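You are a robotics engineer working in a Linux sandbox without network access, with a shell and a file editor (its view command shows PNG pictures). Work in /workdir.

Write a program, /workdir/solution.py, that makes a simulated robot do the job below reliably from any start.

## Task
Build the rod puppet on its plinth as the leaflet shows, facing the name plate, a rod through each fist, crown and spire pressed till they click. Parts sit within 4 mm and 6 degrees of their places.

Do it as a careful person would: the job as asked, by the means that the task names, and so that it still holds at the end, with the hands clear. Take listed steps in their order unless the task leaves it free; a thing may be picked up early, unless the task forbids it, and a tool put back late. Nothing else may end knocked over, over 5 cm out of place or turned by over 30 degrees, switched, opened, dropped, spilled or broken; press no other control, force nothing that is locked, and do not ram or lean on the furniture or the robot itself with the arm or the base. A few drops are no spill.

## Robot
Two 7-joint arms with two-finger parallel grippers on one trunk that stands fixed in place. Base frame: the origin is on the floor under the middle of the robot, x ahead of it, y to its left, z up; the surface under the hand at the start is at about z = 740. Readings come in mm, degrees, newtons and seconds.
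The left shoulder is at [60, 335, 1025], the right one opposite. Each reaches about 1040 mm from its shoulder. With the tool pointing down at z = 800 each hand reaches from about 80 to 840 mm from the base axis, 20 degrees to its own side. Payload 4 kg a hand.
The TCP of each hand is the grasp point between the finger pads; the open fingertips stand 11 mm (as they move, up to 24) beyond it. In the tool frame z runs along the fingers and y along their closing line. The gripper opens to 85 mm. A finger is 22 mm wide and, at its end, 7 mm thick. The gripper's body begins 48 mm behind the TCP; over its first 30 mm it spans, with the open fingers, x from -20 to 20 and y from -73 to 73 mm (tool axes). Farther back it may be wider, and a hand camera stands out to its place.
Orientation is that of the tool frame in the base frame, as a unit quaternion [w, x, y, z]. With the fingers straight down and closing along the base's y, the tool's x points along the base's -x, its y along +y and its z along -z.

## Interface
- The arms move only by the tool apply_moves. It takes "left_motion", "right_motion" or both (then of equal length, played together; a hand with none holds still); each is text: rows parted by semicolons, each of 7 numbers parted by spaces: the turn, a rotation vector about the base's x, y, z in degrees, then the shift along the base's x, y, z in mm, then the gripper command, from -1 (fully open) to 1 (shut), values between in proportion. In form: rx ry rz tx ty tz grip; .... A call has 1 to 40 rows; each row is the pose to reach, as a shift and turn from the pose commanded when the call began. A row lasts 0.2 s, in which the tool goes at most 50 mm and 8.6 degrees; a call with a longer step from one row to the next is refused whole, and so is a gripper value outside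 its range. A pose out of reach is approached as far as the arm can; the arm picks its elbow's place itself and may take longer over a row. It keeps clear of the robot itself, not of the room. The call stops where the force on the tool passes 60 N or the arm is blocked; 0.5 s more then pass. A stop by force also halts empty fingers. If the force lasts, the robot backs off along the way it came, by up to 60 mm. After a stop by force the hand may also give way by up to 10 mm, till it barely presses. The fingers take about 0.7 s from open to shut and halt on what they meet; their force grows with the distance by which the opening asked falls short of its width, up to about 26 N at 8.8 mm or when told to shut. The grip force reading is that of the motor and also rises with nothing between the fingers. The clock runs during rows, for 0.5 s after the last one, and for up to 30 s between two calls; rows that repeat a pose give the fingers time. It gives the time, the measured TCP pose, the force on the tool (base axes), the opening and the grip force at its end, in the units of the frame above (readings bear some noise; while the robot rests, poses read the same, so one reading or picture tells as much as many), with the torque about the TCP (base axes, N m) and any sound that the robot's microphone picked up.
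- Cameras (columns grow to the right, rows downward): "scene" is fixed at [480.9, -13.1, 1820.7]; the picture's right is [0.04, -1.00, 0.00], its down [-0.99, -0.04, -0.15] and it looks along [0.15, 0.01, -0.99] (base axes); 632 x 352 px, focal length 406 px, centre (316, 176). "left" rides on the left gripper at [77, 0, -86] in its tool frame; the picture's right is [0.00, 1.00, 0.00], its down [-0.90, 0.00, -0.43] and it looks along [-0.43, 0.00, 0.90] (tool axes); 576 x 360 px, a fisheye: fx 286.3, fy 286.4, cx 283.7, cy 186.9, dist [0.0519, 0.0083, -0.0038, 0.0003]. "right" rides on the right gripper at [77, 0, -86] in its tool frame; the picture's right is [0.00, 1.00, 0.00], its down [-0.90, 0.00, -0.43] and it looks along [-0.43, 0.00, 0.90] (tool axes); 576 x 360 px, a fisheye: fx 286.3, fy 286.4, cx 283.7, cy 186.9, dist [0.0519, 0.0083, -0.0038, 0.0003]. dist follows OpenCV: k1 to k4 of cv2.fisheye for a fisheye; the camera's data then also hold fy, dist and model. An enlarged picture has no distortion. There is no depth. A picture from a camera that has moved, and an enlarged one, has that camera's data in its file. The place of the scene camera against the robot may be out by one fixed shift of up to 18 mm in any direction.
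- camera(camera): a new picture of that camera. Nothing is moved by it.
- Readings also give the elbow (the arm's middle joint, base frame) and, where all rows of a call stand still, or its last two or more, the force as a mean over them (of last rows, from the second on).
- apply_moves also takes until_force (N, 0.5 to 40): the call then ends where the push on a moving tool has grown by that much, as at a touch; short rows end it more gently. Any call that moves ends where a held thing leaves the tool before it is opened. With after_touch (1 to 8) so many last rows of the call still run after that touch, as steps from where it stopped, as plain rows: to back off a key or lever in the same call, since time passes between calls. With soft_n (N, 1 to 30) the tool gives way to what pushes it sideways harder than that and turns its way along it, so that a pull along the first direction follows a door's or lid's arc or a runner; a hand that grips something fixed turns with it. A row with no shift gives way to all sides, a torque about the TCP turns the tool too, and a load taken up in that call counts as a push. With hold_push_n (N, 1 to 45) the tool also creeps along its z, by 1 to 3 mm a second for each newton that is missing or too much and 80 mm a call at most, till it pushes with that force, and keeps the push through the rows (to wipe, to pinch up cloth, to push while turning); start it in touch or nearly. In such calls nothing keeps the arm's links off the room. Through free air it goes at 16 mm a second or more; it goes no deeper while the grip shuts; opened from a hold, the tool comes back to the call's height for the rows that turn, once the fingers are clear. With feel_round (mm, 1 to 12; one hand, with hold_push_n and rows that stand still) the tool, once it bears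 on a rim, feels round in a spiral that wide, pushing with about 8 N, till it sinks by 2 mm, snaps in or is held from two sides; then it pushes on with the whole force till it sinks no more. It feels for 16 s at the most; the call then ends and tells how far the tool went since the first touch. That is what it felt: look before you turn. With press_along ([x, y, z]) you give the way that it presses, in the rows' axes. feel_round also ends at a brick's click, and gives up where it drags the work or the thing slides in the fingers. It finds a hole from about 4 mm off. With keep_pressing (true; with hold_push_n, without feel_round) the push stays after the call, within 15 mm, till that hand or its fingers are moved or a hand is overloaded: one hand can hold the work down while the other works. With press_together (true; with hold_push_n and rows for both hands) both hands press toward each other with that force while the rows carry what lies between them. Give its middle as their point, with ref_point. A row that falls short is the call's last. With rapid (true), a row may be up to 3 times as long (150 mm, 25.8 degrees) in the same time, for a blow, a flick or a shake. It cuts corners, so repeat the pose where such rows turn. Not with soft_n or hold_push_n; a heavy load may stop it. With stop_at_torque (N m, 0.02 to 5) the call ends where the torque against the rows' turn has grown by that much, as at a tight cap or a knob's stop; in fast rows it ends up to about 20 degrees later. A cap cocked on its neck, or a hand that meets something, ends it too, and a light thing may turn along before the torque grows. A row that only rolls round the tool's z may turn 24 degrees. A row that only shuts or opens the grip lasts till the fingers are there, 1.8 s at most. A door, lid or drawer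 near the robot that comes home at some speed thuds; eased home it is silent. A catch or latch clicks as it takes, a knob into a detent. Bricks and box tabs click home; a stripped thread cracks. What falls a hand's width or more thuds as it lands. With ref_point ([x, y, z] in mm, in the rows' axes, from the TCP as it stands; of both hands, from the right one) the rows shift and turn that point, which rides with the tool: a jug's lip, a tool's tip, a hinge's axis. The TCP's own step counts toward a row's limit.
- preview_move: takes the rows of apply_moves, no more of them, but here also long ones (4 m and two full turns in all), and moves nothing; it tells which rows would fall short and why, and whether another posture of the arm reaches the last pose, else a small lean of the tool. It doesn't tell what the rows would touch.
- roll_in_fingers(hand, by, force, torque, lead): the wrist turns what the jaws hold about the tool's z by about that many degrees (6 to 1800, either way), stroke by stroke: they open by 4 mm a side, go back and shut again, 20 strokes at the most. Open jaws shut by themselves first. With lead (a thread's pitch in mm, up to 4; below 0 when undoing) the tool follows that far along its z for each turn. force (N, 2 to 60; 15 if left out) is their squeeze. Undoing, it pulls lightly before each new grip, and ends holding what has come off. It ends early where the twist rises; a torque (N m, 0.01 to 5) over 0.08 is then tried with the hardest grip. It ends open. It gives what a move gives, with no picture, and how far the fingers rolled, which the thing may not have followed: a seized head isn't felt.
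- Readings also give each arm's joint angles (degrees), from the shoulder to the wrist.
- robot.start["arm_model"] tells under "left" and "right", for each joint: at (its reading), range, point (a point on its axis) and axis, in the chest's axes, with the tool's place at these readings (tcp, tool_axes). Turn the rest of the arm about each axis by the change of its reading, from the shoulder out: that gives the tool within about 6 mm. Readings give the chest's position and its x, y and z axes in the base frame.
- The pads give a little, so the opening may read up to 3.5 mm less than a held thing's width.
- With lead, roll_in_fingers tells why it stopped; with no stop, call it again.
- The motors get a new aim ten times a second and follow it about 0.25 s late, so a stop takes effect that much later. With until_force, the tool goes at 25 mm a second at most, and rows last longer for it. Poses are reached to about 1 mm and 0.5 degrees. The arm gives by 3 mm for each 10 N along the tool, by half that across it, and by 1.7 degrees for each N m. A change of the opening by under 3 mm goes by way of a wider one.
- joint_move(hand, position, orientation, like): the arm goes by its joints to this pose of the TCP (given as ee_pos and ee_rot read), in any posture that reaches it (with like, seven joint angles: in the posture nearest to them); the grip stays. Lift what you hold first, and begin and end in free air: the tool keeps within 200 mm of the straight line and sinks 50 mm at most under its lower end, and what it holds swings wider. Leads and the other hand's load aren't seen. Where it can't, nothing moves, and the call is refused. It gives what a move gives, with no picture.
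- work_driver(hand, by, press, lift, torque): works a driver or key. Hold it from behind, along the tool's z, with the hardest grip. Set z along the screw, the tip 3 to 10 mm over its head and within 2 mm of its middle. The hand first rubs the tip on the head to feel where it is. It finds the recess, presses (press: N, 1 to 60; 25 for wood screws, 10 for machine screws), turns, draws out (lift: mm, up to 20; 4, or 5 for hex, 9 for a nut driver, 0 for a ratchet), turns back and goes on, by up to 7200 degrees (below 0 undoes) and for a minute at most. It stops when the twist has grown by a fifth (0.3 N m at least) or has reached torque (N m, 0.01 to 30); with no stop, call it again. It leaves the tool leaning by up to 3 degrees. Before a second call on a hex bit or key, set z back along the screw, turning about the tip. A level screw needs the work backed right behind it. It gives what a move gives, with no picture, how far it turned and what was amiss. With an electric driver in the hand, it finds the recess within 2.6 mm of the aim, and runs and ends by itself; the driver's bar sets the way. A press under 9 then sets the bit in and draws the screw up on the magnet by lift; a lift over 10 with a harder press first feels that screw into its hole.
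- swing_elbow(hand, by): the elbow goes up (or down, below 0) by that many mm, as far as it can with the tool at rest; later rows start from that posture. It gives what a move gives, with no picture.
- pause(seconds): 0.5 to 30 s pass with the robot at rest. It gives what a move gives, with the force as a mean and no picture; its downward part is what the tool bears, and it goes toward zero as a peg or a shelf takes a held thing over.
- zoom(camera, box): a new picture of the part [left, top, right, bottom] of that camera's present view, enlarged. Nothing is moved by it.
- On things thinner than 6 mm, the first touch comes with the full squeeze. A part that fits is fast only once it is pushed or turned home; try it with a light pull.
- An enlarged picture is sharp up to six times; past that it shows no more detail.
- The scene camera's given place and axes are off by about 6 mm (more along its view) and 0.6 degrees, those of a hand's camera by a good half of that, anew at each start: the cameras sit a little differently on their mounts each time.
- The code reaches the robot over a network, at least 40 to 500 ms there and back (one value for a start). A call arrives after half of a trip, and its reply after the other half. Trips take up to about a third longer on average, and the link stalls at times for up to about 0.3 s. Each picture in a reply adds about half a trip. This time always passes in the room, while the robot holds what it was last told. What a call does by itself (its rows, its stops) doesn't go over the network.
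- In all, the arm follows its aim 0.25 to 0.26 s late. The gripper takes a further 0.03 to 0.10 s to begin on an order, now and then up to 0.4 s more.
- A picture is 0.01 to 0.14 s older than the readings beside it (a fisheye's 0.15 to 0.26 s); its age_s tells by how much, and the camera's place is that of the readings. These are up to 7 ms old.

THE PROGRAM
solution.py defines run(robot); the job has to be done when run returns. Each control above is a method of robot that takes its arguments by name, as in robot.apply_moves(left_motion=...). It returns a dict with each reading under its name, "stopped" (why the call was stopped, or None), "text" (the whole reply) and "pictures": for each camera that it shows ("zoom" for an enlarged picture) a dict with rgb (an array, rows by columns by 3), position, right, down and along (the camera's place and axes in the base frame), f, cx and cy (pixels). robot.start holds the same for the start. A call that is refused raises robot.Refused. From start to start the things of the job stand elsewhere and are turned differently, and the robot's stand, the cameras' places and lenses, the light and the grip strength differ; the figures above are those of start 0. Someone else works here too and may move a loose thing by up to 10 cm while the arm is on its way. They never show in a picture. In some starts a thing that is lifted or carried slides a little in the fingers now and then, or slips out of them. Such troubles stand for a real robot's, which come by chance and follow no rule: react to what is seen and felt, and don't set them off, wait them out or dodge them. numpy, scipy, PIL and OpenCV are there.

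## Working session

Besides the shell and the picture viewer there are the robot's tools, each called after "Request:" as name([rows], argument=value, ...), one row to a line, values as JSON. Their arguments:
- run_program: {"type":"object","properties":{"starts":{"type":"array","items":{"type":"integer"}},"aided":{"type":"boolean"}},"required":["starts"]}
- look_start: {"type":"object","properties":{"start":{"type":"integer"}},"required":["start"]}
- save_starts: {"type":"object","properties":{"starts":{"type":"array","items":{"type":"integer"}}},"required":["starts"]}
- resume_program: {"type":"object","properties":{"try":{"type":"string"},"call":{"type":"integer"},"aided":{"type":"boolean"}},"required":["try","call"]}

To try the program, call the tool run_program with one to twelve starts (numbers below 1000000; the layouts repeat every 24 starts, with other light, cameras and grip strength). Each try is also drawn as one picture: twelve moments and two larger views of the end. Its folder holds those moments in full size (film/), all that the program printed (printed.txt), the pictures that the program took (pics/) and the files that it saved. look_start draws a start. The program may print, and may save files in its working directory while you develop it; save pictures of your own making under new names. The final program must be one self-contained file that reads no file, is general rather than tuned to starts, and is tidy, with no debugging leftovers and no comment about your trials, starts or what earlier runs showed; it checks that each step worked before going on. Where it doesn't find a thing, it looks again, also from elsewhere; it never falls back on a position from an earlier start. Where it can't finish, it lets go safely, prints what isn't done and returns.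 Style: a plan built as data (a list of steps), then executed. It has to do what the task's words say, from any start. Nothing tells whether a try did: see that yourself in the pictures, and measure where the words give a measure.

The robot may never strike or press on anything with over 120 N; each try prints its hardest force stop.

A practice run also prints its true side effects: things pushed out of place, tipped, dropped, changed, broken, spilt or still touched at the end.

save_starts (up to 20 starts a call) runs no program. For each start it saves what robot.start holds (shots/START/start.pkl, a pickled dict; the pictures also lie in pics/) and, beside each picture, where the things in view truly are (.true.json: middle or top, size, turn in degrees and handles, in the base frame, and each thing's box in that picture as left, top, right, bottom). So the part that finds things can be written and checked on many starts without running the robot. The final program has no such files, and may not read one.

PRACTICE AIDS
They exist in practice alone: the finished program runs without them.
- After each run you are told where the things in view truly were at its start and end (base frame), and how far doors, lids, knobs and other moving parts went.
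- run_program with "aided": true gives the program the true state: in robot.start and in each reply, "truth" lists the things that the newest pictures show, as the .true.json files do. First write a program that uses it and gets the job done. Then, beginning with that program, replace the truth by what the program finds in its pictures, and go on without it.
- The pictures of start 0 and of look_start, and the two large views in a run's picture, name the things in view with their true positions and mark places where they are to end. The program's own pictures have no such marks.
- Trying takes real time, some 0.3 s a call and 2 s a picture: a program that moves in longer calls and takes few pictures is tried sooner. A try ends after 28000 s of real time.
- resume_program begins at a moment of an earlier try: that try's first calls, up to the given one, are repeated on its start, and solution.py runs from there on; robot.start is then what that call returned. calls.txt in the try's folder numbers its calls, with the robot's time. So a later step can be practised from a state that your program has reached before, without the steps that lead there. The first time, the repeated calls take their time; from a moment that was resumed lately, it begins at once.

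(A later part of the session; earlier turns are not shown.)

Request:
run_program(starts=[1028,1031,1035,1038,1040,1041,1043], aided=true)

```text
start 1028: the program ran to its end; ended at 2016 s after 1084 calls; force stops 0; side effects: none; picture: runs/034_start1028/film.png
truly, at the start (base frame, mm): puppet plinth middle [709.0, -65.0, 755.0], turned -98.0 degrees; centre rod middle [887.0, 165.0, 872.0], turned -73.0 degrees; carved skirt middle [580.0, 104.0, 787.0], turned -146.0 degrees; carved belt middle [549.0, 9.0, 747.0], turned -168.0 degrees; painted torso middle [779.0, 284.0, 790.0], turned -73.0 degrees; gilt back wing middle [844.0, 309.0, 799.0], turned -73.0 degrees; gilt collar middle [525.0, 160.0, 746.0], turned -60.0 degrees; white-faced head middle [795.0, 179.0, 793.0], turned -73.0 degrees; upper arm middle [729.0, -416.0, 795.0], turned -91.0 degrees; forearm middle [657.0, -270.0, 776.0], turned -91.0 degrees; hand rod middle [748.0, -271.0, 860.0], turned -91.0 degrees; upper arm middle [565.0, -433.0, 748.0], turned -36.0 degrees; forearm middle [656.0, -330.0, 776.0], turned -91.0 degrees; hand rod middle [747.0, -336.0, 860.0], turned -91.0 degrees; gilt crown middle [475.0, -212.0, 760.0], turned 148.0 degrees; crown spire middle [513.0, -148.0, 756.0], turned 43.0 degrees
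truly, at the end (base frame, mm): puppet plinth middle [709.0, -65.0, 755.0], turned -98.0 degrees; centre rod middle [723.0, -67.0, 857.0], turned -88.0 degrees; carved skirt middle [723.0, -67.0, 817.0], turned -126.0 degrees; carved belt middle [723.0, -67.0, 872.0], turned 122.0 degrees; painted torso middle [734.0, -68.0, 909.0], turned -98.0 degrees; gilt back wing middle [753.0, -70.0, 958.0], turned -99.0 degrees; gilt collar middle [724.0, -66.0, 944.0], turned 180.0 degrees; white-faced head middle [720.0, -65.0, 983.0], turned -98.0 degrees; upper arm middle [717.0, -116.0, 915.0], turned -98.0 degrees; forearm middle [706.0, 8.0, 897.0], turned -98.0 degrees; hand rod middle [663.0, -131.0, 848.0], turned -69.0 degrees; upper arm middle [731.0, -17.0, 915.0], turned 82.0 degrees; forearm middle [685.0, -132.0, 897.0], turned -98.0 degrees; hand rod middle [684.0, 12.0, 848.0], turned -36.0 degrees; gilt crown middle [724.0, -66.0, 1025.0], turned 101.0 degrees; crown spire middle [724.0, -66.0, 1052.0], turned 45.0 degrees
skirt: the skirt isn't where it was
The puppet is built.

start 1031: the program ran to its end; ended at 1712 s after 1023 calls; force stops 0; side effects: none; picture: runs/034_start1031/film.png
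truly, at the start (base frame, mm): puppet plinth middle [702.0, -53.0, 755.0], turned -99.0 degrees; centre rod middle [845.0, 115.0, 872.0], turned -77.0 degrees; carved skirt middle [688.0, 388.0, 787.0], turned 127.0 degrees; carved belt middle [622.0, 337.0, 747.0], turned -72.0 degrees; painted torso middle [745.0, 240.0, 790.0], turned -77.0 degrees; gilt back wing middle [811.0, 261.0, 799.0], turned -77.0 degrees; gilt collar middle [527.0, 101.0, 746.0], turned 28.0 degrees; white-faced head middle [754.0, 135.0, 793.0], turned -77.0 degrees; upper arm middle [684.0, -402.0, 795.0], turned -99.0 degrees; forearm middle [634.0, -247.0, 776.0], turned -99.0 degrees; hand rod middle [724.0, -262.0, 860.0], turned -99.0 degrees; upper arm middle [605.0, -389.0, 795.0], turned -99.0 degrees; forearm middle [624.0, -307.0, 776.0], turned -99.0 degrees; hand rod middle [714.0, -326.0, 860.0], turned -99.0 degrees; gilt crown middle [485.0, -86.0, 760.0], turned 146.0 degrees; crown spire middle [469.0, -191.0, 756.0], turned -80.0 degrees
truly, at the end (base frame, mm): puppet plinth middle [702.0, -53.0, 755.0], turned -99.0 degrees; centre rod middle [716.0, -55.0, 857.0], turned -64.0 degrees; carved skirt middle [715.0, -55.0, 817.0], turned 90.0 degrees; carved belt middle [716.0, -55.0, 872.0], turned -73.0 degrees; painted torso middle [726.0, -57.0, 909.0], turned -98.0 degrees; gilt back wing middle [745.0, -59.0, 958.0], turned -98.0 degrees; gilt collar middle [716.0, -55.0, 944.0], turned -81.0 degrees; white-faced head middle [712.0, -56.0, 983.0], turned -98.0 degrees; upper arm middle [723.0, -6.0, 915.0], turned 82.0 degrees; forearm middle [678.0, -122.0, 897.0], turned -98.0 degrees; hand rod middle [657.0, -120.0, 848.0], turned -54.0 degrees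; upper arm middle [709.0, -105.0, 915.0], turned -98.0 degrees; forearm middle [697.0, 19.0, 897.0], turned -98.0 degrees; hand rod middle [677.0, 24.0, 848.0], turned -54.0 degrees; gilt crown middle [716.0, -56.0, 1025.0], turned -113.0 degrees; crown spire middle [716.0, -56.0, 1052.0], turned -119.0 degrees
skirt: the skirt isn't where it was
The puppet is built.

start 1035: the program ran to its end; ended at 1978 s after 1119 calls; force stops 0; side effects: none; picture: runs/034_start1035/film.png
truly, at the start (base frame, mm): puppet plinth middle [694.0, -38.0, 755.0], turned -75.0 degrees; centre rod middle [830.0, 120.0, 872.0], turned -106.0 degrees; carved skirt middle [568.0, 133.0, 787.0], turned 25.0 degrees; carved belt middle [592.0, 284.0, 747.0], turned -115.0 degrees; painted torso middle [802.0, 278.0, 790.0], turned -106.0 degrees; gilt back wing middle [870.0, 265.0, 799.0], turned -106.0 degrees; gilt collar middle [524.0, 208.0, 746.0], turned 48.0 degrees; white-faced head middle [760.0, 181.0, 793.0], turned -106.0 degrees; upper arm middle [730.0, -460.0, 766.0], turned 45.0 degrees; forearm middle [666.0, -272.0, 776.0], turned -91.0 degrees; hand rod middle [757.0, -274.0, 860.0], turned -91.0 degrees; upper arm middle [649.0, -424.0, 792.0], turned -126.0 degrees; forearm middle [665.0, -332.0, 776.0], turned -91.0 degrees; hand rod middle [756.0, -339.0, 860.0], turned -91.0 degrees; gilt crown middle [478.0, -7.0, 760.0], turned -38.0 degrees; crown spire middle [542.0, -458.0, 756.0], turned -62.0 degrees
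truly, at the end (base frame, mm): puppet plinth middle [694.0, -38.0, 755.0], turned -75.0 degrees; centre rod middle [708.0, -35.0, 857.0], turned -107.0 degrees; carved skirt middle [708.0, -35.0, 817.0], turned 28.0 degrees; carved belt middle [708.0, -35.0, 872.0], turned -121.0 degrees; painted torso middle [718.0, -32.0, 909.0], turned -73.0 degrees; gilt back wing middle [736.0, -27.0, 958.0], turned -73.0 degrees; gilt collar middle [708.0, -35.0, 944.0], turned 163.0 degrees; white-faced head middle [704.0, -36.0, 983.0], turned -75.0 degrees; upper arm middle [694.0, 13.0, 915.0], turned 107.0 degrees; forearm middle [661.0, 25.0, 897.0], turned -73.0 degrees; hand rod middle [641.0, 21.0, 848.0], turned -59.0 degrees; upper arm middle [723.0, -83.0, 915.0], turned -73.0 degrees; forearm middle [701.0, -111.0, 898.0], turned -73.0 degrees; hand rod middle [681.0, -118.0, 848.0], turned -74.0 degrees; gilt crown middle [708.0, -35.0, 1025.0], turned 0.0 degrees; crown spire middle [708.0, -35.0, 1052.0], turned 29.0 degrees
skirt: the skirt isn't where it was
wing: no hand can pick up the wing
wing: no hand can pick up the wing
The puppet is built.

start 1038: the program ran to its end; ended at 1853 s after 998 calls; force stops 0; side effects: none; picture: runs/034_start1038/film.png
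truly, at the start (base frame, mm): puppet plinth middle [702.0, -56.0, 755.0], turned -94.0 degrees; centre rod middle [870.0, 165.0, 872.0], turned -74.0 degrees; carved skirt middle [541.0, 67.0, 787.0], turned -9.0 degrees; carved belt middle [518.0, 185.0, 747.0], turned 131.0 degrees; painted torso middle [763.0, 285.0, 790.0], turned -74.0 degrees; gilt back wing middle [828.0, 309.0, 799.0], turned -74.0 degrees; gilt collar middle [580.0, 265.0, 746.0], turned 139.0 degrees; white-faced head middle [778.0, 180.0, 793.0], turned -74.0 degrees; upper arm middle [695.0, -427.0, 795.0], turned -98.0 degrees; forearm middle [641.0, -274.0, 776.0], turned -98.0 degrees; hand rod middle [732.0, -286.0, 860.0], turned -98.0 degrees; upper arm middle [632.0, -417.0, 768.0], turned 139.0 degrees; forearm middle [633.0, -333.0, 776.0], turned -98.0 degrees; hand rod middle [723.0, -351.0, 860.0], turned -98.0 degrees; gilt crown middle [495.0, -186.0, 760.0], turned 133.0 degrees; crown spire middle [464.0, -224.0, 756.0], turned -153.0 degrees
truly, at the end (base frame, mm): puppet plinth middle [702.0, -56.0, 755.0], turned -94.0 degrees; centre rod middle [716.0, -57.0, 857.0], turned -84.0 degrees; carved skirt middle [716.0, -57.0, 817.0], turned -35.0 degrees; carved belt middle [717.0, -57.0, 872.0], turned -152.0 degrees; painted torso middle [727.0, -58.0, 909.0], turned -95.0 degrees; gilt back wing middle [746.0, -59.0, 958.0], turned -97.0 degrees; gilt collar middle [717.0, -57.0, 944.0], turned -145.0 degrees; white-faced head middle [713.0, -57.0, 983.0], turned -96.0 degrees; upper arm middle [712.0, -106.0, 915.0], turned -95.0 degrees; forearm middle [682.0, -125.0, 897.0], turned -95.0 degrees; hand rod middle [660.0, -123.0, 848.0], turned -94.0 degrees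; upper arm middle [721.0, -7.0, 915.0], turned 85.0 degrees; forearm middle [695.0, 16.0, 897.0], turned -95.0 degrees; hand rod middle [674.0, 18.0, 848.0], turned -49.0 degrees; gilt crown middle [717.0, -57.0, 1025.0], turned 87.0 degrees; crown spire middle [717.0, -57.0, 1052.0], turned -122.0 degrees
belt: the fingers didn't close on the belt
The puppet is built.

start 1040: the program ran to its end; ended at 1670 s after 1033 calls; force stops 0; side effects: none; picture: runs/034_start1040/film.png
truly, at the start (base frame, mm): puppet plinth middle [702.0, -53.0, 755.0], turned -99.0 degrees; centre rod middle [813.0, 137.0, 872.0], turned -97.0 degrees; carved skirt middle [570.0, 100.0, 787.0], turned -107.0 degrees; carved belt middle [652.0, 403.0, 747.0], turned 148.0 degrees; painted torso middle [762.0, 289.0, 790.0], turned -97.0 degrees; gilt back wing middle [831.0, 286.0, 799.0], turned -97.0 degrees; gilt collar middle [618.0, 306.0, 746.0], turned 91.0 degrees; white-faced head middle [735.0, 186.0, 793.0], turned -97.0 degrees; upper arm middle [649.0, -444.0, 795.0], turned -122.0 degrees; forearm middle [664.0, -282.0, 776.0], turned -122.0 degrees; hand rod middle [741.0, -331.0, 860.0], turned -122.0 degrees; upper arm middle [581.0, -401.0, 795.0], turned -122.0 degrees; forearm middle [631.0, -333.0, 776.0], turned -122.0 degrees; hand rod middle [706.0, -386.0, 860.0], turned -122.0 degrees; gilt crown middle [504.0, -153.0, 760.0], turned -76.0 degrees; crown spire middle [481.0, -333.0, 756.0], turned 87.0 degrees
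truly, at the end (base frame, mm): puppet plinth middle [702.0, -53.0, 755.0], turned -99.0 degrees; centre rod middle [716.0, -55.0, 857.0], turned -101.0 degrees; carved skirt middle [715.0, -55.0, 817.0], turned -141.0 degrees; carved belt middle [716.0, -55.0, 872.0], turned 140.0 degrees; painted torso middle [726.0, -56.0, 909.0], turned -100.0 degrees; gilt back wing middle [745.0, -59.0, 958.0], turned -99.0 degrees; gilt collar middle [716.0, -55.0, 944.0], turned 3.0 degrees; white-faced head middle [713.0, -55.0, 983.0], turned -99.0 degrees; upper arm middle [725.0, -6.0, 915.0], turned 80.0 degrees; forearm middle [676.0, -120.0, 897.0], turned -99.0 degrees; hand rod middle [656.0, -117.0, 849.0], turned -85.0 degrees; upper arm middle [708.0, -104.0, 915.0], turned -99.0 degrees; forearm middle [700.0, 20.0, 897.0], turned -100.0 degrees; hand rod middle [678.0, 23.0, 848.0], turned -69.0 degrees; gilt crown middle [717.0, -55.0, 1025.0], turned -145.0 degrees; crown spire middle [717.0, -55.0, 1052.0], turned 107.0 degrees
wing: the wing has turned in the fingers
The puppet is built.

start 1041: the program ran to its end; ended at 2232 s after 1071 calls; force stops 0; side effects: none; picture: runs/034_start1041/film.png
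truly, at the start (base frame, mm): puppet plinth middle [710.0, -63.0, 755.0], turned -100.0 degrees; centre rod middle [819.0, 116.0, 872.0], turned -103.0 degrees; carved skirt middle [608.0, 113.0, 787.0], turned -87.0 degrees; carved belt middle [514.0, -41.0, 747.0], turned -121.0 degrees; painted torso middle [785.0, 273.0, 790.0], turned -103.0 degrees; gilt back wing middle [853.0, 262.0, 799.0], turned -103.0 degrees; gilt collar middle [578.0, 297.0, 746.0], turned 46.0 degrees; white-faced head middle [746.0, 175.0, 793.0], turned -103.0 degrees; upper arm middle [760.0, -448.0, 795.0], turned -111.0 degrees; forearm middle [743.0, -286.0, 776.0], turned -111.0 degrees; hand rod middle [828.0, -319.0, 860.0], turned -111.0 degrees; upper arm middle [685.0, -419.0, 795.0], turned -111.0 degrees; forearm middle [721.0, -342.0, 776.0], turned -111.0 degrees; hand rod middle [805.0, -379.0, 860.0], turned -111.0 degrees; gilt crown middle [483.0, -125.0, 760.0], turned 54.0 degrees; crown spire middle [547.0, -341.0, 756.0], turned 126.0 degrees
truly, at the end (base frame, mm): puppet plinth middle [710.0, -63.0, 755.0], turned -100.0 degrees; centre rod middle [724.0, -65.0, 857.0], turned -111.0 degrees; carved skirt middle [724.0, -65.0, 817.0], turned -84.0 degrees; carved belt middle [724.0, -65.0, 872.0], turned -145.0 degrees; painted torso middle [734.0, -67.0, 909.0], turned -100.0 degrees; gilt back wing middle [753.0, -70.0, 958.0], turned 80.0 degrees; gilt collar middle [724.0, -65.0, 944.0], turned -64.0 degrees; white-faced head middle [720.0, -63.0, 983.0], turned -101.0 degrees; upper arm middle [732.0, -16.0, 915.0], turned 80.0 degrees; forearm middle [684.0, -130.0, 898.0], turned -100.0 degrees; hand rod middle [662.0, -128.0, 848.0], turned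 -100.0 degrees; upper arm middle [716.0, -114.0, 915.0], turned -100.0 degrees; forearm middle [708.0, 10.0, 897.0], turned -100.0 degrees; hand rod middle [686.0, 13.0, 848.0], turned -55.0 degrees; gilt crown middle [724.0, -64.0, 1025.0], turned -55.0 degrees; crown spire middle [724.0, -64.0, 1052.0], turned 178.0 degrees
belt: the belt isn't where it was
The puppet is built.

start 1043: the program ran to its end; ended at 1535 s after 954 calls; force stops 0; side effects: none; picture: runs/034_start1043/film.png
truly, at the start (base frame, mm): puppet plinth middle [687.0, -115.0, 755.0], turned -96.0 degrees; centre rod middle [803.0, 99.0, 872.0], turned -103.0 degrees; carved skirt middle [534.0, -234.0, 787.0], turned -180.0 degrees; carved belt middle [555.0, 68.0, 747.0], turned -159.0 degrees; painted torso middle [769.0, 256.0, 790.0], turned -103.0 degrees; gilt back wing middle [837.0, 245.0, 799.0], turned -103.0 degrees; gilt collar middle [624.0, 324.0, 746.0], turned 18.0 degrees; white-faced head middle [731.0, 157.0, 793.0], turned -103.0 degrees; upper arm middle [728.0, -460.0, 795.0], turned -73.0 degrees; forearm middle [615.0, -344.0, 776.0], turned -73.0 degrees; hand rod middle [702.0, -317.0, 860.0], turned -73.0 degrees; upper arm middle [652.0, -484.0, 795.0], turned -73.0 degrees; forearm middle [632.0, -402.0, 776.0], turned -73.0 degrees; hand rod middle [721.0, -379.0, 860.0], turned -73.0 degrees; gilt crown middle [526.0, -18.0, 760.0], turned 142.0 degrees; crown spire middle [480.0, -363.0, 756.0], turned -48.0 degrees
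truly, at the end (base frame, mm): puppet plinth middle [687.0, -115.0, 755.0], turned -96.0 degrees; centre rod middle [701.0, -116.0, 857.0], turned -128.0 degrees; carved skirt middle [701.0, -116.0, 817.0], turned -148.0 degrees; carved belt middle [702.0, -115.0, 872.0], turned 86.0 degrees; painted torso middle [712.0, -116.0, 909.0], turned -94.0 degrees; gilt back wing middle [731.0, -117.0, 958.0], turned -93.0 degrees; gilt collar middle [702.0, -115.0, 944.0], turned -68.0 degrees; white-faced head middle [699.0, -114.0, 983.0], turned -97.0 degrees; upper arm middle [705.0, -66.0, 915.0], turned 86.0 degrees; forearm middle [678.0, -43.0, 898.0], turned -94.0 degrees; hand rod middle [647.0, -183.0, 848.0], turned -36.0 degrees; upper arm middle [699.0, -165.0, 915.0], turned -94.0 degrees; forearm middle [669.0, -184.0, 898.0], turned -94.0 degrees; hand rod middle [657.0, -41.0, 848.0], turned -36.0 degrees; gilt crown middle [703.0, -115.0, 1025.0], turned 125.0 degrees; crown spire middle [703.0, -115.0, 1052.0], turned -118.0 degrees
The puppet is built.
```

```bash
cd /workdir; grep -n "WING" src/*.py | cut -c1-200; grep -c "pop\|POP" runs/034*/log.txt; grep -n "wing m=\|surveyed\|MISSED" runs/034_start1041/log.txt | cut -c1-170
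```

```text
src/25_models.py:6:WING_SLOT = np.array([0, 30, 39.8])
src/25_models.py:33:               block(0, 23.5, 10, 13.5, 22, WING_SLOT[2], GREEN)],
src/25_models.py:34:              [hole(CIRCLE, 0, 0, 60, 5.4), hole(CIRCLE, 0, 0, 0, 5.4, facing=-1), hole(SQUARE, *WING_SLOT, 6.5, 3.2),
src/25_models.py:40:WING = Shape([stack(np.vstack([_wing_half, [0, 92.3], _wing_half[::-1] * [-1, 1]]) - [0, 40],
src/25_models.py:104:         WING: (BODY_TRAY, [(-65, 42, 20)]), HEAD: (BODY_TRAY, [(44, -38, 20)]),
src/65_grasps.py:34:    WING: [across((0, 0, -8), X, 4), *(across((x, 0, z), Y) for x, z in ((0, 72), (27, 48), (-27, 48), (0, 45)))],
src/90_plan.py:54:    Step("wing", WING, (0, 30, 148.8), {"torso": 14}, tenon=True),
src/95_work.py:13:RIDERS = {CENTRE_ROD: (TORSO, COLLAR), TORSO: (WING,)}
runs/034_start1028/log.txt:2
runs/034_start1031/log.txt:0
runs/034_start1035/log.txt:0
runs/034_start1038/log.txt:0
runs/034_start1040/log.txt:0
runs/034_start1041/log.txt:0
runs/034_start1043/log.txt:0
93:   # surveyed; missing: []
300:   # surveyed; missing: []
468:   # look 19: wing m=0.86 L=692 d=[-1.9 -0.1  2.8] r=[ 0.4 -0.1 -0.1] E=[ 0.3 -0.5 -0.2] yaw+179 tilt 0/0
487:   # look 20: wing m=0.74 L=579 d=[-0.   0.9 -0.2] r=[-0.4 -0.1 -0.1] E=[ 0.7  0.8 -0.1] yaw-179 tilt 55/54
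512:   # look 21: wing m=0.82 L=1015 d=[-0.1 -2.2 -0.4] r=[ 1.4 -0.3  0.2] E=[-0.1 -1.   0.1] yaw+180 tilt 1/1
522:   # look 22: wing m=0.81 L=1011 d=[ 0.1  0.1 -0.6] r=[ 0.   0.2 -0.1] E=[-0.2 -1.  -0.8] yaw-180 tilt 0/0
534:   # look 23: wing m=0.85 L=1857 d=[0.1 1.  0.6] r=[-0.2 -0.1  0.2] E=[-0.1 -0.1 -0.2] yaw-180 tilt 0/0
547:   # look 24: wing m=0.87 L=772 d=[ 0.2  0.6 -0.5] r=[-0.1  0.  -0.1] E=[ 0.8  0.6 -0.6] yaw+180 tilt 0/0
563:   # look 25: wing m=0.85 L=1344 d=[-0.3  0.3  0. ] r=[-0.2  0.7  0.1] E=[ 0.1  0.9 -1.4] yaw+180 tilt 1/1
711:   # look 32: wing m=0.84 L=813 d=[0.3 1.9 0.2] r=[0.1 0.4 0. ] E=[-0.5  0.9 -0.8] yaw-179 tilt 0/0
722:   # look 33: wing m=0.84 L=588 d=[-1.2  0.9  0.2] r=[-0.2 -0.7  0.2] E=[-1.2  1.  -0.6] yaw-180 tilt 1/0
734:   # look 34: wing m=0.81 L=1112 d=[-0.7  0.8  0.1] r=[-0.2 -0.1  0.2] E=[-0.7  0.8 -0.8] yaw-180 tilt 0/0
748:   # look 35: wing m=0.81 L=490 d=[-0.6 -0.1  0.4] r=[-0.5 -0.3 -0.5] E=[-0.6  0.1 -0.5] yaw+180 tilt 1/0
765:   # look 36: wing m=0.75 L=332 d=[-0.4  0.8 -0.1] r=[-0.6 -0.2 -0.2] E=[ 0.6  0.7 -0.4] yaw+179 tilt 1/0
826:   # look 39: wing m=0.85 L=880 d=[-1.2 -0.2 -0.6] r=[ 0.1  0.3 -0. ] E=[-0.2  0.2 -1. ] yaw+180 tilt 0/0
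837:   # look 40: wing m=0.88 L=853 d=[-0.5  0.8 -1. ] r=[0.2 0.2 0.1] E=[-0.   0.3 -1.5] yaw+180 tilt 0/0
849:   # look 41: wing m=0.89 L=1686 d=[-0.6  0.6 -0.5] r=[0.1 0.2 0. ] E=[-0.   0.2 -1.4] yaw+180 tilt 0/0
863:   # look 42: wing m=0.87 L=863 d=[-0.5  1.   0.2] r=[0.5 0.3 1.1] E=[-0.8  0.4 -0.9] yaw+180 tilt 1/0
880:   # look 43: wing m=0.87 L=487 d=[-0.8  0.7 -0.1] r=[ 0.2 -0.2 -0.2] E=[-0.2  1.1 -0.7] yaw+180 tilt 0/0
1466:   # look 79: wing m=0.87 L=1832 d=[ 0.1  0.1 -0.5] r=[-0.1  0.2 -0.2] E=[-0.3  0.9  1.1] yaw-179 tilt 0/0
```

```bash
cd /workdir; cat src/60_scene.py
```

```text
# ------------------------------------------------------------------------------------------- scene

UNSEEN = Shape([block(750, -50, 330, 560, TABLE_Z, 990, WOOD), block(1000, -100, 150, 330, TABLE_Z, 1130, WOOD)],
               cell=15)
FOUND, SEEN_WELL, GONE = 0.45, 0.55, -0.55

# How a load may slip: drops, each with a turn about the tool's axes, and the spread of shift and turn round each.
SLIPS = [(list(itertools.product((0, 10, 20, 30), [0], (0, -18, 18, -36, 36), [0])), [4, 1, 4], [2, 6, 2]),
         (list(itertools.product([0], (0, -17, 17, -34, 34), [0], (0, -17, 17, -34, 34))), [2, 1.5, 2], [7, 7, 7])]


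def box_round(point, half, height=40):
    return point + np.array(list(itertools.product((-half, half), (-half, half), (-height / 2, height / 2))))


def extent(*bodies, margin=8):
    return np.vstack([place(body.pose, body.shape.cloud) + side * margin for body in bodies for side in (-1, 1)])


def standing(shape):
    """How far a thing that stands upright may be from a first guess."""
    return spread([2 * shape.cell, 2 * shape.cell, 1], [0.3, 0.3, 2])


def on_table(T):
    return pose([*T[:2, 3], TABLE_Z], rot(swing(T[:3, 2], Z)) @ T[:3, :3])


def ground(part):
    """Sets a part right on the table or a tray if it is nearly there."""
    for rise in place(part.pose, part.shape.cloud)[:, 2].min() - TABLE_Z - np.array([0, TRAY_HEIGHT]):
        if abs(rise) < 2.8:
            part.pose = shifted(part.pose, -rise * Z)


def either_way(shape, T):
    """The pose of a board, and that with the same outline."""
    return [T, turned(T, Z * 180, place(T, shape.centre))]


def hollowness(views, T):
    """How much darker than the wood round them the places of the holes show, for a plinth at this pose."""
    disc = heading(137.508 * np.arange(400)) * np.sqrt(np.linspace(0, 1, 400))[:, None] * 13
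    patches, contrasts = place(T, (PLINTH_HOLES[:, None, :3] + disc).reshape(-1, 3)).reshape(3, -1, 3), [0]
    for view in views:
        pixels = view.project(patches)
        for patch in pixels[np.all(sample(view.colours, pixels) > 0, 1)]:
            darkest, usual = np.percentile(sample(view.rgb[..., 0], patch), [2, 50])
            contrasts.append(1 - darkest / (usual + 1))
    return np.median(contrasts)


def overlaps(shape, T, bodies):
    points = place(T, shape.surface[0][:100])
    return any(np.mean(body.distance(points) < 2) > 0.4 for body in bodies)


class Scene:
    """Both hands, and all that their cameras have shown of the things on the table."""

    def __init__(self, robot, parts):
        self.parts = parts
        self.plinth, self.leaflet = Body("plinth", PLINTH), Body("leaflet", LEAFLET)
        self.trays = [Body("limb tray", LIMB_TRAY), Body("body tray", BODY_TRAY)]
        self.unseen = Body("what hasn't been seen", UNSEEN, np.eye(4))
        self.things = [self.plinth, self.leaflet, *self.trays, *parts]
        self.built, self.table, self.surveys = [], None, 0
        self.hands = [Hand(robot, side, self.things + [self.unseen]) for side in ("left", "right")]
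        self.hands[0].other, self.hands[1].other = self.hands[::-1]

    @property
    def known(self):
        return [b for b in self.things if b.pose is not None]

    @property
    def loose(self):
        return [b for b in self.known if b in self.parts and b not in self.built + [hand.load for hand in self.hands]]

    def pictures(self, *boxes):
        """New views from both hands, enlarged to hold each of these sets of points."""
        self.hands[0].rest()
        return [view for box in boxes for hand in self.hands if (view := hand.camera.view(box))]

    def riders(self, tray):
        """The parts that a tray carries."""
        return [b for b in self.loose if b.centre[2] > TABLE_Z + TRAY_HEIGHT + 3
                and np.all(abs(place(inv(tray.pose), b.centre))[:2] < tray.shape.high[:2])]

    def locate(self, spreads, views):
        """Fits bodies to views, and notes how the loads among them sit in the fingers.  A body that
        matches poorly stays where it was thought to be."""
        before = {body: body.pose for body in self.known}
        fits = fit(spreads, views, self.known)
        for body in spreads:
            for member in body.group if fits[body].match < FOUND else ():
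                member.pose = before[member]
        for part in set(self.built) & set(before) - {member for body in spreads for member in body.group}:
            part.pose = self.plinth.pose @ inv(before[self.plinth]) @ part.pose
        for hand in self.hands:
            if hand.load in spreads:
                hand.hold = inv(hand.tool) @ hand.load.pose
        return fits

    def seek_load(self, hand, views):
        """Finds a load anew that may have slid down between the pads or swung about them, or else twisted."""
        part, axes, rng = hand.load, hand.tool[:3, :3], np.random.default_rng(0)
        others = [b for b in self.known if b is not part]
        evidence = Evidence(views, others, self.table)
        pivot = place(hand.tool, np.vstack([hand.pinched(part.shape, part.pose), 10 * Z]).mean(0))
        down = axes[:, 1] * axes[2, 1] - Z
        best = evidence.weigh(part, [part.pose], spread([2, 0.5, 2], [1, 3, 1], axes, part.centre - pivot))
        for moves, shifts, turns in SLIPS:
            if best.match > (0.9 if part.shape in (CENTRE_ROD, HAND_ROD) and moves is SLIPS[0][0] else 0.74):
                return
            root, scored = spread(shifts, turns, axes, part.centre - pivot), []
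            for drop, *turn in moves:
                trial = Body(part.name, part.shape, shifted(turned(part.pose, axes @ turn, pivot), down * drop))
                change, score = coarse_fit([trial], views, [trial, *others], root, rng)
                scored.append((score, nudged(trial.pose, change, trial.centre)))
            poses = [T for _, T in sorted(scored, key=lambda pair: -pair[0]) if hand.spans(part.shape, T)][:3]
            slid = evidence.weigh(part, poses, root / 2)
            if slid.quality > best.quality and hand.spans(part.shape, slid.pose):
                way = norm(place(slid.pose - part.pose, part.shape.landmarks), axis=1).mean()
                if slid.match > max(best.match + 0.03 + 0.1 * way / part.shape.radius, 0.52):
                    best, part.pose, hand.hold = slid, slid.pose, inv(hand.tool) @ slid.pose

    def missed(self, views, bodies):
        """Those of the bodies whose places these views show empty."""
        def gone(body):
            evidence = Evidence(showing(views, body, 5), [b for b in self.known if b is not body])
            trial = Body(body.name, body.shape, body.pose)
            return (evidence.agreement(body.shape, body.pose[None])[0] < GONE
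                    and fit({trial: standing(body.shape)}, evidence.views, evidence.known)[trial].match < 0.7)

        return [body for body in bodies if gone(body)]

    def unless_bearing(self, unseen):
        """Of built parts that don't show, those that bear none that does."""
        shown = [STEPS[b.name] for b in self.built if b not in unseen and b.shape is not HAND_ROD]
        return [part for part in unseen if not any(step.covers(STEPS[part.name]) for step in shown)]

    def park_both(self):
        """Parks both hands, in whichever order they get past each other."""
        for hand in self.hands + self.hands[:1]:
            with contextlib.suppress(NoWay):
                hand.park()

    def go(self, hand, ways, costs, margin=MARGIN, avoid=None):
        """Takes a hand to the start of the cheapest way; a free other hand makes room if need be."""
        try:
            return hand.go(ways, costs, margin, avoid)
        except NoWay:
            if hand.other.load:
                raise
        hand.other.park()
        return hand.go(ways, costs, margin, avoid)

    @staticmethod
    def _pictures(hand, *boxes):
        hand.rest()
        return [view for box in boxes if (view := hand.camera.view(box))]

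    def visit(self, hand, point, azimuth, elevation, *boxes, distance=440):
        """Views from about this direction, whole (None) or enlarged; none if it is out of reach."""
        azimuth, elevation = azimuth * hand.chain.outward + 17 * math.sin(2 * self.surveys), elevation + self.surveys
        turns = np.array([0, -10, 10, -25, 25])
        poses = hand.viewpoints(point, heading(azimuth + turns, elevation), [distance, distance + 40])
        try:
            hand.go(poses[:, None], np.repeat(abs(turns) / 25, len(poses) // len(turns)), margin=10)
        except NoWay:
            return []
        return self._pictures(hand, *boxes)

    def survey(self, seats_in_use=()):
        """Looks at the whole table, from other places each time, and finds every loose thing anew."""
        middle, views = box_round(WORK_AREA, 170), []
        sides = {hand: WORK_AREA + 300 * hand.chain.outward * Y for hand in self.hands}
        for hand in self.hands:
            views += self.visit(hand, sides[hand], -12, -52, None)
        for hand in self.hands:
            views += self.visit(hand, WORK_AREA, -60, -55, None, middle)
            views += self.visit(hand, WORK_AREA, 0, -84, None, middle, box_round(sides[hand], 170))
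            views += self.visit(hand, WORK_AREA, 5, -48, None, middle)
            views += self.visit(hand, sides[hand], -12, -52, box_round(sides[hand], 190))
        self.surveys += 1
        if self.table is None:
            for hand in self.hands:
                hand.camera.balance(views)
            self.table = Evidence(views, []).table_sides()
        self.built = [part for part in self.built if part.pose is not None]
        loose = [part for part in self.parts if part not in self.built and all(part is not h.load for h in self.hands)]
        before = {body: body.pose for body in self.things}
        seen_before = [(body.shape, body.pose) for body in self.known]
        seats = {part: inv(self.plinth.pose) @ part.pose for part in self.built}
        for body in (self.plinth, self.leaflet, *self.trays, *loose, *seats):
            body.pose = None
        self._find([self.plinth], views, seen_before, 4 if self.unseen.pose is not None else PLAY)
        self.plinth.pose = self._facing(views, before[self.plinth])
        if self.plinth.pose is None:
            for body in self.things:
                body.pose = before[body]
            raise Lost("the plinth wasn't found")
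        for part, seat in seats.items():
            part.pose = self.plinth.pose @ seat
        self._follow_turns(views)
        for part in self.unless_bearing(self.missed(views, self.built)):
            self.built.remove(part)
            loose.append(part)
            part.pose = None
        if self.unseen.pose is not None:
            self._calibrate(views, (4, 1.5))
        self._find([self.leaflet, *self.trays], views, seen_before)
        views += self._tray_views({part: before[part] for part in loose})
        homes = [(shape, tray.pose @ pose(home)) for shape, (holder, places) in HOMES.items() for home in places
                 for tray in self.trays if tray.shape is holder and tray.pose is not None]
        homes += [(shape, self.plinth.pose @ seat) for shape, seat in seats_in_use]
        self._find(loose, views, seen_before + homes)
        for body in (self.leaflet, *self.trays):
            if body.pose is None and self.unseen.pose is not None:
                raise Lost(f"the {body.name} wasn't found")
            if body.pose is None:
                body.pose = before[body]
        if self.unseen.pose is not None:
            self.unseen.pose = None
            self._calibrate(views + self._close_ups(), (2.5, 1))

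    def _tray_views(self, loose):
        """Views of the trays that may carry these parts.  The hands keep clear of the parts' last places."""
        views = []
        for part, last in loose.items():
            part.pose = last
        for tray in self.trays:
            if tray.pose is not None and any(HOMES.get(part.shape, [None])[0] is tray.shape for part in loose):
                hand = max(self.hands, key=lambda h: h.chain.outward * tray.centre[1])
                for azimuth, elevation in ((0, -80), (30, -55), (-45, -55)):
                    views += self.visit(hand, tray.centre, azimuth, elevation, box_round(tray.centre, 150))
        for part in loose:
            part.pose = None
        return views

    def _follow_turns(self, views):
        """Finds how far each built part has turned about its foot, together with all that hangs on it."""
        for part in self.built:
            if not part.shape.round and (seen := showing(views, part, 5)):
                part.riders = [b for b in self.built if STEPS[b.name].hangs_on(part.name)]
                self.locate({part: spread(0.6, [0.5, 0.5, 7], arm=part.centre - part.pose[:3, 3])}, seen)
            part.riders = ()

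    def _close_ups(self):
        """Near views of the plinth from both hands, each turned another way."""
        views, top = [], place(self.plinth.pose, PLINTH.cloud)
        for hand in self.hands:
            point = self.plinth.pose[:3, 3]
            views += self.visit(hand, point, 0, -82, top, distance=210)
            with contextlib.suppress(NoWay):
                hand.go(turned(hand.tool, np.outer([100, -100, 70, -70], Z), point)[:, None], [0, 0, 2, 2], margin=15)
                views += self._pictures(hand, top)
            views += self.visit(hand, point, -45, -50, top, distance=220)
            hand.park()
        return views

    def _find(self, bodies, views, expected, play=PLAY):
        """Finds bodies, the large ones first: where they are expected, else standing anywhere, else lying anyhow."""
        for searching in (False, True):
            for body in sorted(bodies, key=lambda b: -b.shape.bulk):
                hints = [T for shape, T in expected if shape is body.shape and not overlaps(shape, T, self.known)]
                if body.pose is not None or not (searching or hints):
                    continue
                evidence = Evidence(views, self.known, self.table)
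                best = evidence.weigh(body, hints, standing(body.shape), play)
                if searching:
                    best = max(best, self._seek(evidence, body, hints, play))
                if best.sure or searching and best.quality > FOUND:
                    upended = body.shape in (BELT, CENTRE_ROD) and best.pose[2, 2] < 0
                    body.pose = best.pose @ turned(np.eye(4), X * 180 * upended, body.shape.centre)
                    if body in self.trays:
                        body.pose = on_table(body.pose)
                    elif body in self.parts:
                        ground(body)

    def _seek(self, evidence, body, hints, play):
        """The best place for a body in the parts of the table that show its colours."""
        best, shape = Find(), body.shape
        upright, lying = evidence.leads(shape, True), evidence.leads(shape, False)
        for _ in range(6):
            best = max(best, self._fit_standing(evidence, body, next(upright, ()), play))
            if body in self.parts and not best.sure:
                poses, hints = [*next(lying, ()), *evidence.climb(shape, np.reshape(hints, (-1, 4, 4)), ANY_WAY)], []
                fallen = evidence.polish(body, evidence.weigh(body, poses, spread(2, 5)), spread(1.5, 4))
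                best = fallen if fallen.quality > best.quality + 0.04 else best
            if best.sure or best.quality > (0.6 if body in self.parts else FOUND):
                break
        return best

    def _fit_standing(self, evidence, body, poses, play):
        """The best upright pose near these.  A tray shows by its load which way round it stands."""
        shape = body.shape
        if len(poses) and (body is self.plinth or body in self.trays):
            poses = [*either_way(shape, poses[0]), *poses[1:2]]
        best = evidence.weigh(body, poses, standing(shape), play)
        if body not in self.parts or best.quality > FOUND:
            best = evidence.polish(body, best, standing(shape), play)
        if best.quality and body in self.trays:
            cargo = [(part, pose(places)) for part, (tray, places) in HOMES.items() if tray is shape]
            right = max(either_way(shape, best.pose),
                        key=lambda T: sum(evidence.agreement(part, T @ places).sum() for part, places in cargo))
            best = evidence.weigh(body, [right], standing(shape), play)
        return best

    def _facing(self, views, last):
        """The plinth's pose the right way round: as its holes show it or, once it is built on, as it last was."""
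        poses = [] if self.plinth.pose is None else either_way(PLINTH, self.plinth.pose)
        if self.built:
            return min(poses, key=lambda T: gap(T, last)[1], default=None)
        return next((T for T in poses if hollowness(views, T) > 0.3), None)

    def _calibrate(self, views, doubts):
        """Corrects the cameras' places so that all views agree on the plinth."""
        others = [b for b in self.known if b is not self.plinth]
        for doubt in doubts:
            sightings = []
            for view in showing(views, self.plinth):
                alone = Body("plinth", PLINTH, self.plinth.pose)
                found = fit({alone: spread([doubt] * 3, [doubt / 4] * 3)}, [view], others)[alone]
                sightings.append((view, alone.pose, found))
            calibrate(self.plinth, sightings)
            for view in views:
                view.pose = view.given @ view.camera.correction
```

```bash
cd /workdir; cat dev/v.py; python dev/v.py 034_start1041 79; cp dev/t.png dev/t_a.png; n=$(awk '/> inspect/{f=1} f&&/look [0-9]+:/{print $3; exit}' runs/034_start1040/log.txt | tr -d :); python dev/v.py 034_start1040 $n; cp dev/t.png dev/t_b.png; grep -n -A75 "POP TEST" runs/034_start1028/log.txt | grep -v "zoom\|joint_move" | cut -c1-170 | tail -5;  grep -n -A110 "'pop'" runs/034_start1028/log.txt | grep -v "zoom\|joint_move" | cut -c1-200
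```

```text
# usage: v.py RUN LOOK [before|after] [views]   draws a recorded look
from lib import *
def cams_of(run):
    return scene_cams(run)[0]
def draw(run,n,which='after',pick=None,size=400,out='dev/t.png',cols=4,names=None):
    run=run if '/' in run else (f'runs/{run}' if '_' in run else rundir(run))
    cams={k:Cam0(k) for k in('left','right')}
    for c in cams.values(): c.colour_table=np.full((64,64,64),1023,np.uint16)
    V,B,d=get_look(run,n,cams)
    if which=='after':
        for k,T in d.get('after',{}).items(): B[k].pose=T
    bodies=[B[k] for k in names or d.get('after',{})] if which!='none' else []
    ims=[]
    for v in (V if pick is None else [V[i] for i in pick]):
        v.rgb=(255*(v.rgb/255.)**.7).astype('u1')
        im=overlay(v,bodies,[b for b in B.values() if b not in bodies]);k=size/max(im.shape[:2]);im=cv2.resize(im,None,fx=k,fy=k,interpolation=cv2.INTER_AREA)
        if v.pose[2,1]>0: im=im[::-1,::-1]
        c=np.zeros((size,size,3),'u1');c[:im.shape[0],:im.shape[1]]=im;cv2.putText(c,v.camera.name,(4,14),0,.5,(255,0,255));ims.append(c)
    cols=min(cols,len(ims));ims+=[ims[0]*0]*(-len(ims)%cols)
    cv2.imwrite(out,np.vstack([np.hstack(ims[i:i+cols]) for i in range(0,len(ims),cols)])[...,::-1])
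if __name__=='__main__':
    a=sys.argv;draw(a[1],int(a[2]),a[3] if len(a)>3 else 'after',[int(i) for i in a[4].split(',')] if len(a)>4 else None,size=int(a[5]) if len(a)>5 else 340)
1504-   # > check head
1505-1049 1946s pause  0.5 -> [-0.5, 0.5, 0.4] [0.8, 0.2, -0.9] 
1510-   # look 82: head m=0.76 L=978 d=[-0.4  0.7  1. ] r=[-0.1 -0.7  0. ] E=[-0.3  0.5  2.1] yaw-0 tilt 1/0
1511-   # look 82: centre rod m=0.81 L=1125 d=[0.3 0.7 0.3] r=[-0.2  0.2  0.6] E=[-0.   1.1  0.9] tilt 0/0
1512-   # look 82: plinth m=0.93 L=676 d=[-0.2 -1.2 -0.1] r=[ 0.  0. -0.] E=[-0.3 -0.6  0.5] yaw-0 tilt 0/0
1496:1042 1933s apply_moves R 2r 0.0 0.0 0.0 0.0 0.0 0.0 1.0 -> [718.0, -66.1, 995.8] [0.2, -0.1, -0.2] 38.4 {'heard': 'pop'}
1497-1043 1934s pause  0.5 -> [-0.5, 0.4, 0.3] [0.1, 0.3, -0.1] 
1498-1044 1937s apply_moves R 10r 0.0 0.0 -8.5 0.1 0.5 -0.2 1.0 6 -> [717.4, -65.8, 995.9] [-0.4, 0.4, 0.1] 38.4 
1499-   # > settle head right
1500-1045 1939s apply_moves R 8r 0.0 -0.1 -0.3 0.3 0.1 -4.7 1.0 4.0 -> [718.0, -65.2, 995.7] [-0.1, 0.9, 1.6] 38.4 {'stopped': "stopped in row 7 (right hand): the force on the tool changed by as much 
1501-1046 1941s apply_moves R 3r 0.0 0.0 0.0 0.0 0.0 0.0 -0.1 -> [718.0, -65.2, 995.7] [0.3, 0.2, -0.7] 48.0 
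1502-1047 1944s apply_moves R 7r 0.0 0.0 0.0 -23.9 3.4 6.5 -0.1 8 -> [693.9, -61.6, 1002.5] [-0.7, -0.2, -0.4] 48.0 
1503-1048 1945s apply_moves R 4r 0.0 0.0 0.0 -38.2 5.5 10.4 -0.1 -> [656.8, -56.9, 1011.8] [-0.4, -0.2, -0.5] 48.0 
1504-   # > check head
1505-1049 1946s pause  0.5 -> [-0.5, 0.5, 0.4] [0.8, 0.2, -0.9] 
1510-   # look 82: head m=0.76 L=978 d=[-0.4  0.7  1. ] r=[-0.1 -0.7  0. ] E=[-0.3  0.5  2.1] yaw-0 tilt 1/0
1511-   # look 82: centre rod m=0.81 L=1125 d=[0.3 0.7 0.3] r=[-0.2  0.2  0.6] E=[-0.   1.1  0.9] tilt 0/0
1512-   # look 82: plinth m=0.93 L=676 d=[-0.2 -1.2 -0.1] r=[ 0.  0. -0.] E=[-0.3 -0.6  0.5] yaw-0 tilt 0/0
1513-   # > adjust spire
1514-   # > watch right
1515-1054 1952s apply_moves R 2r 0.0 0.0 0.0 0.0 0.0 0.0 -1.0 -> [656.7, -56.9, 1012.0] [-0.2, 0.1, 0.4] 85.3 
1517-1056 1955s pause  0.5 -> [-0.9, 0.4, 0.1] [1.0, -0.6, -1.0] 
1521-1060 1962s pause  0.5 -> [-0.5, -0.5, -0.1] [-0.3, -0.4, 0.3] 
1524-   # look 83: spire m=0.88 L=221 d=[0.1 2.1 0.8] r=[1.1 0.4 0.2] E=[-0.4  0.1 -0.4] tilt 1/0
1525-   # grasp at [ 2. 18. 15.] z=[-0.1  -0.99 -0.  ] y=[-0.99  0.1  -0.  ] w=18.0; world z=[ 0.02 -1.   -0.01]
1526-   # > grip left spire
1527-1063 1965s apply_moves L 5r 1.1 0.4 0.2 0.2 -22.9 2.1 0.3 -> [722.3, -7.0, 1053.5] [-0.2, -0.7, 1.0] 27.9 
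1528-1064 1967s apply_moves L 8r 0.0 0.0 0.0 0.6 -32.0 -0.4 0.3 5 -> [722.5, -38.8, 1051.9] [-0.5, 1.2, -0.1] 27.9 
1529-1065 1969s apply_moves L 6r 0.0 0.0 0.0 0.5 -8.0 -0.1 0.3 5 -> [723.3, -47.2, 1051.8] [0.0, 0.1, 0.5] 27.9 
1530-1066 1971s apply_moves L 2r 0.0 0.0 0.0 0.0 0.0 0.0 1.0 -> [723.3, -47.2, 1052.1] [0.4, -0.1, 0.1] 18.0 
1531-1067 1972s pause  0.5 -> [0.2, 1.0, 0.3] [-0.2, 0.5, -0.1] 
1532-1068 1973s apply_moves L 2r -0.0 -0.0 0.0 0.0 -0.1 0.1 1.0 6 -> [723.3, -47.2, 1052.1] [-0.9, -0.6, -0.6] 18.0 
1533-   # > settle spire left
1534-   # > press spire left
1535-1069 1977s apply_moves L 16r -0.0 -0.0 0.0 0.0 -0.0 -12.7 1.0 12 -> [723.7, -47.2, 1050.4] [-1.2, 0.5, 2.0] 18.0 {'stopped': "stopped in row 16 (left hand): the force on the tool changed by as mu
1536-1070 1979s apply_moves L 3r 0.0 0.0 0.0 0.1 -0.2 2.0 1.0 -> [724.4, -47.1, 1052.0] [-0.3, -0.3, 0.6] 18.0 
1537-1071 1984s apply_moves L 23r 0.8 0.4 0.0 -0.6 0.1 -19.1 1.0 20 -> [723.6, -47.7, 1049.9] [-1.3, 0.8, 18.6] 18.0 
1538-1072 1987s apply_moves L 11r 0.0 0.0 0.0 0.5 -0.6 18.6 1.0 -> [723.8, -48.0, 1050.7] [-0.7, -0.3, 0.6] 18.0 
1539-1073 1995s apply_moves L 35r 0.2 -0.1 0.2 -0.6 0.8 -30.4 1.0 30 -> [723.0, -48.3, 1046.1] [-0.5, -0.4, 26.7] 18.0 {'heard': 'snap'}
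1540-1074 1999s apply_moves L 15r 0.0 0.0 0.0 -0.0 -1.4 26.6 1.0 -> [723.7, -48.7, 1047.8] [-0.5, -1.0, 0.3] 18.0 
1541-1075 2000s apply_moves L 3r 0.0 0.0 0.0 0.0 0.0 0.0 0.3 -> [723.5, -49.1, 1047.7] [1.1, -0.1, 0.1] 28.3 
1542-1076 2002s apply_moves L 7r 0.0 0.0 0.0 -0.6 25.0 0.8 0.3 8 -> [723.0, -23.9, 1048.9] [-0.1, 0.1, -0.8] 28.3 
1543-1077 2004s apply_moves L 4r 0.0 0.0 0.0 -0.9 40.0 1.2 0.3 -> [721.9, 16.6, 1050.2] [0.7, 0.2, 0.5] 28.3 
1544-   # > check spire
1545-1078 2005s pause  0.5 -> [0.1, -0.2, -0.3] [0.3, -0.2, -1.5] 
1550-   # look 84: spire m=0.87 L=395 d=[-0.1  1.1  3.3] r=[0.1 1.1 0.2] E=[-0.1  0.7 -0.5] tilt 1/0
1551-   # look 84: crown m=0.92 L=795 d=[ 0.7  2.1 -0.3] r=[0.3 0.3 0.5] E=[-0.2  0.8  0.7] tilt 0/0
1552-   # look 84: plinth m=0.93 L=882 d=[ 0.5  0.9 -0.2] r=[ 0.  0. -0.] E=[0.3 0.3 0.3] yaw-0 tilt 0/0
1555-   # ===== end call 1084 sim 2016 real 2390 cpu 199 mem 489
```

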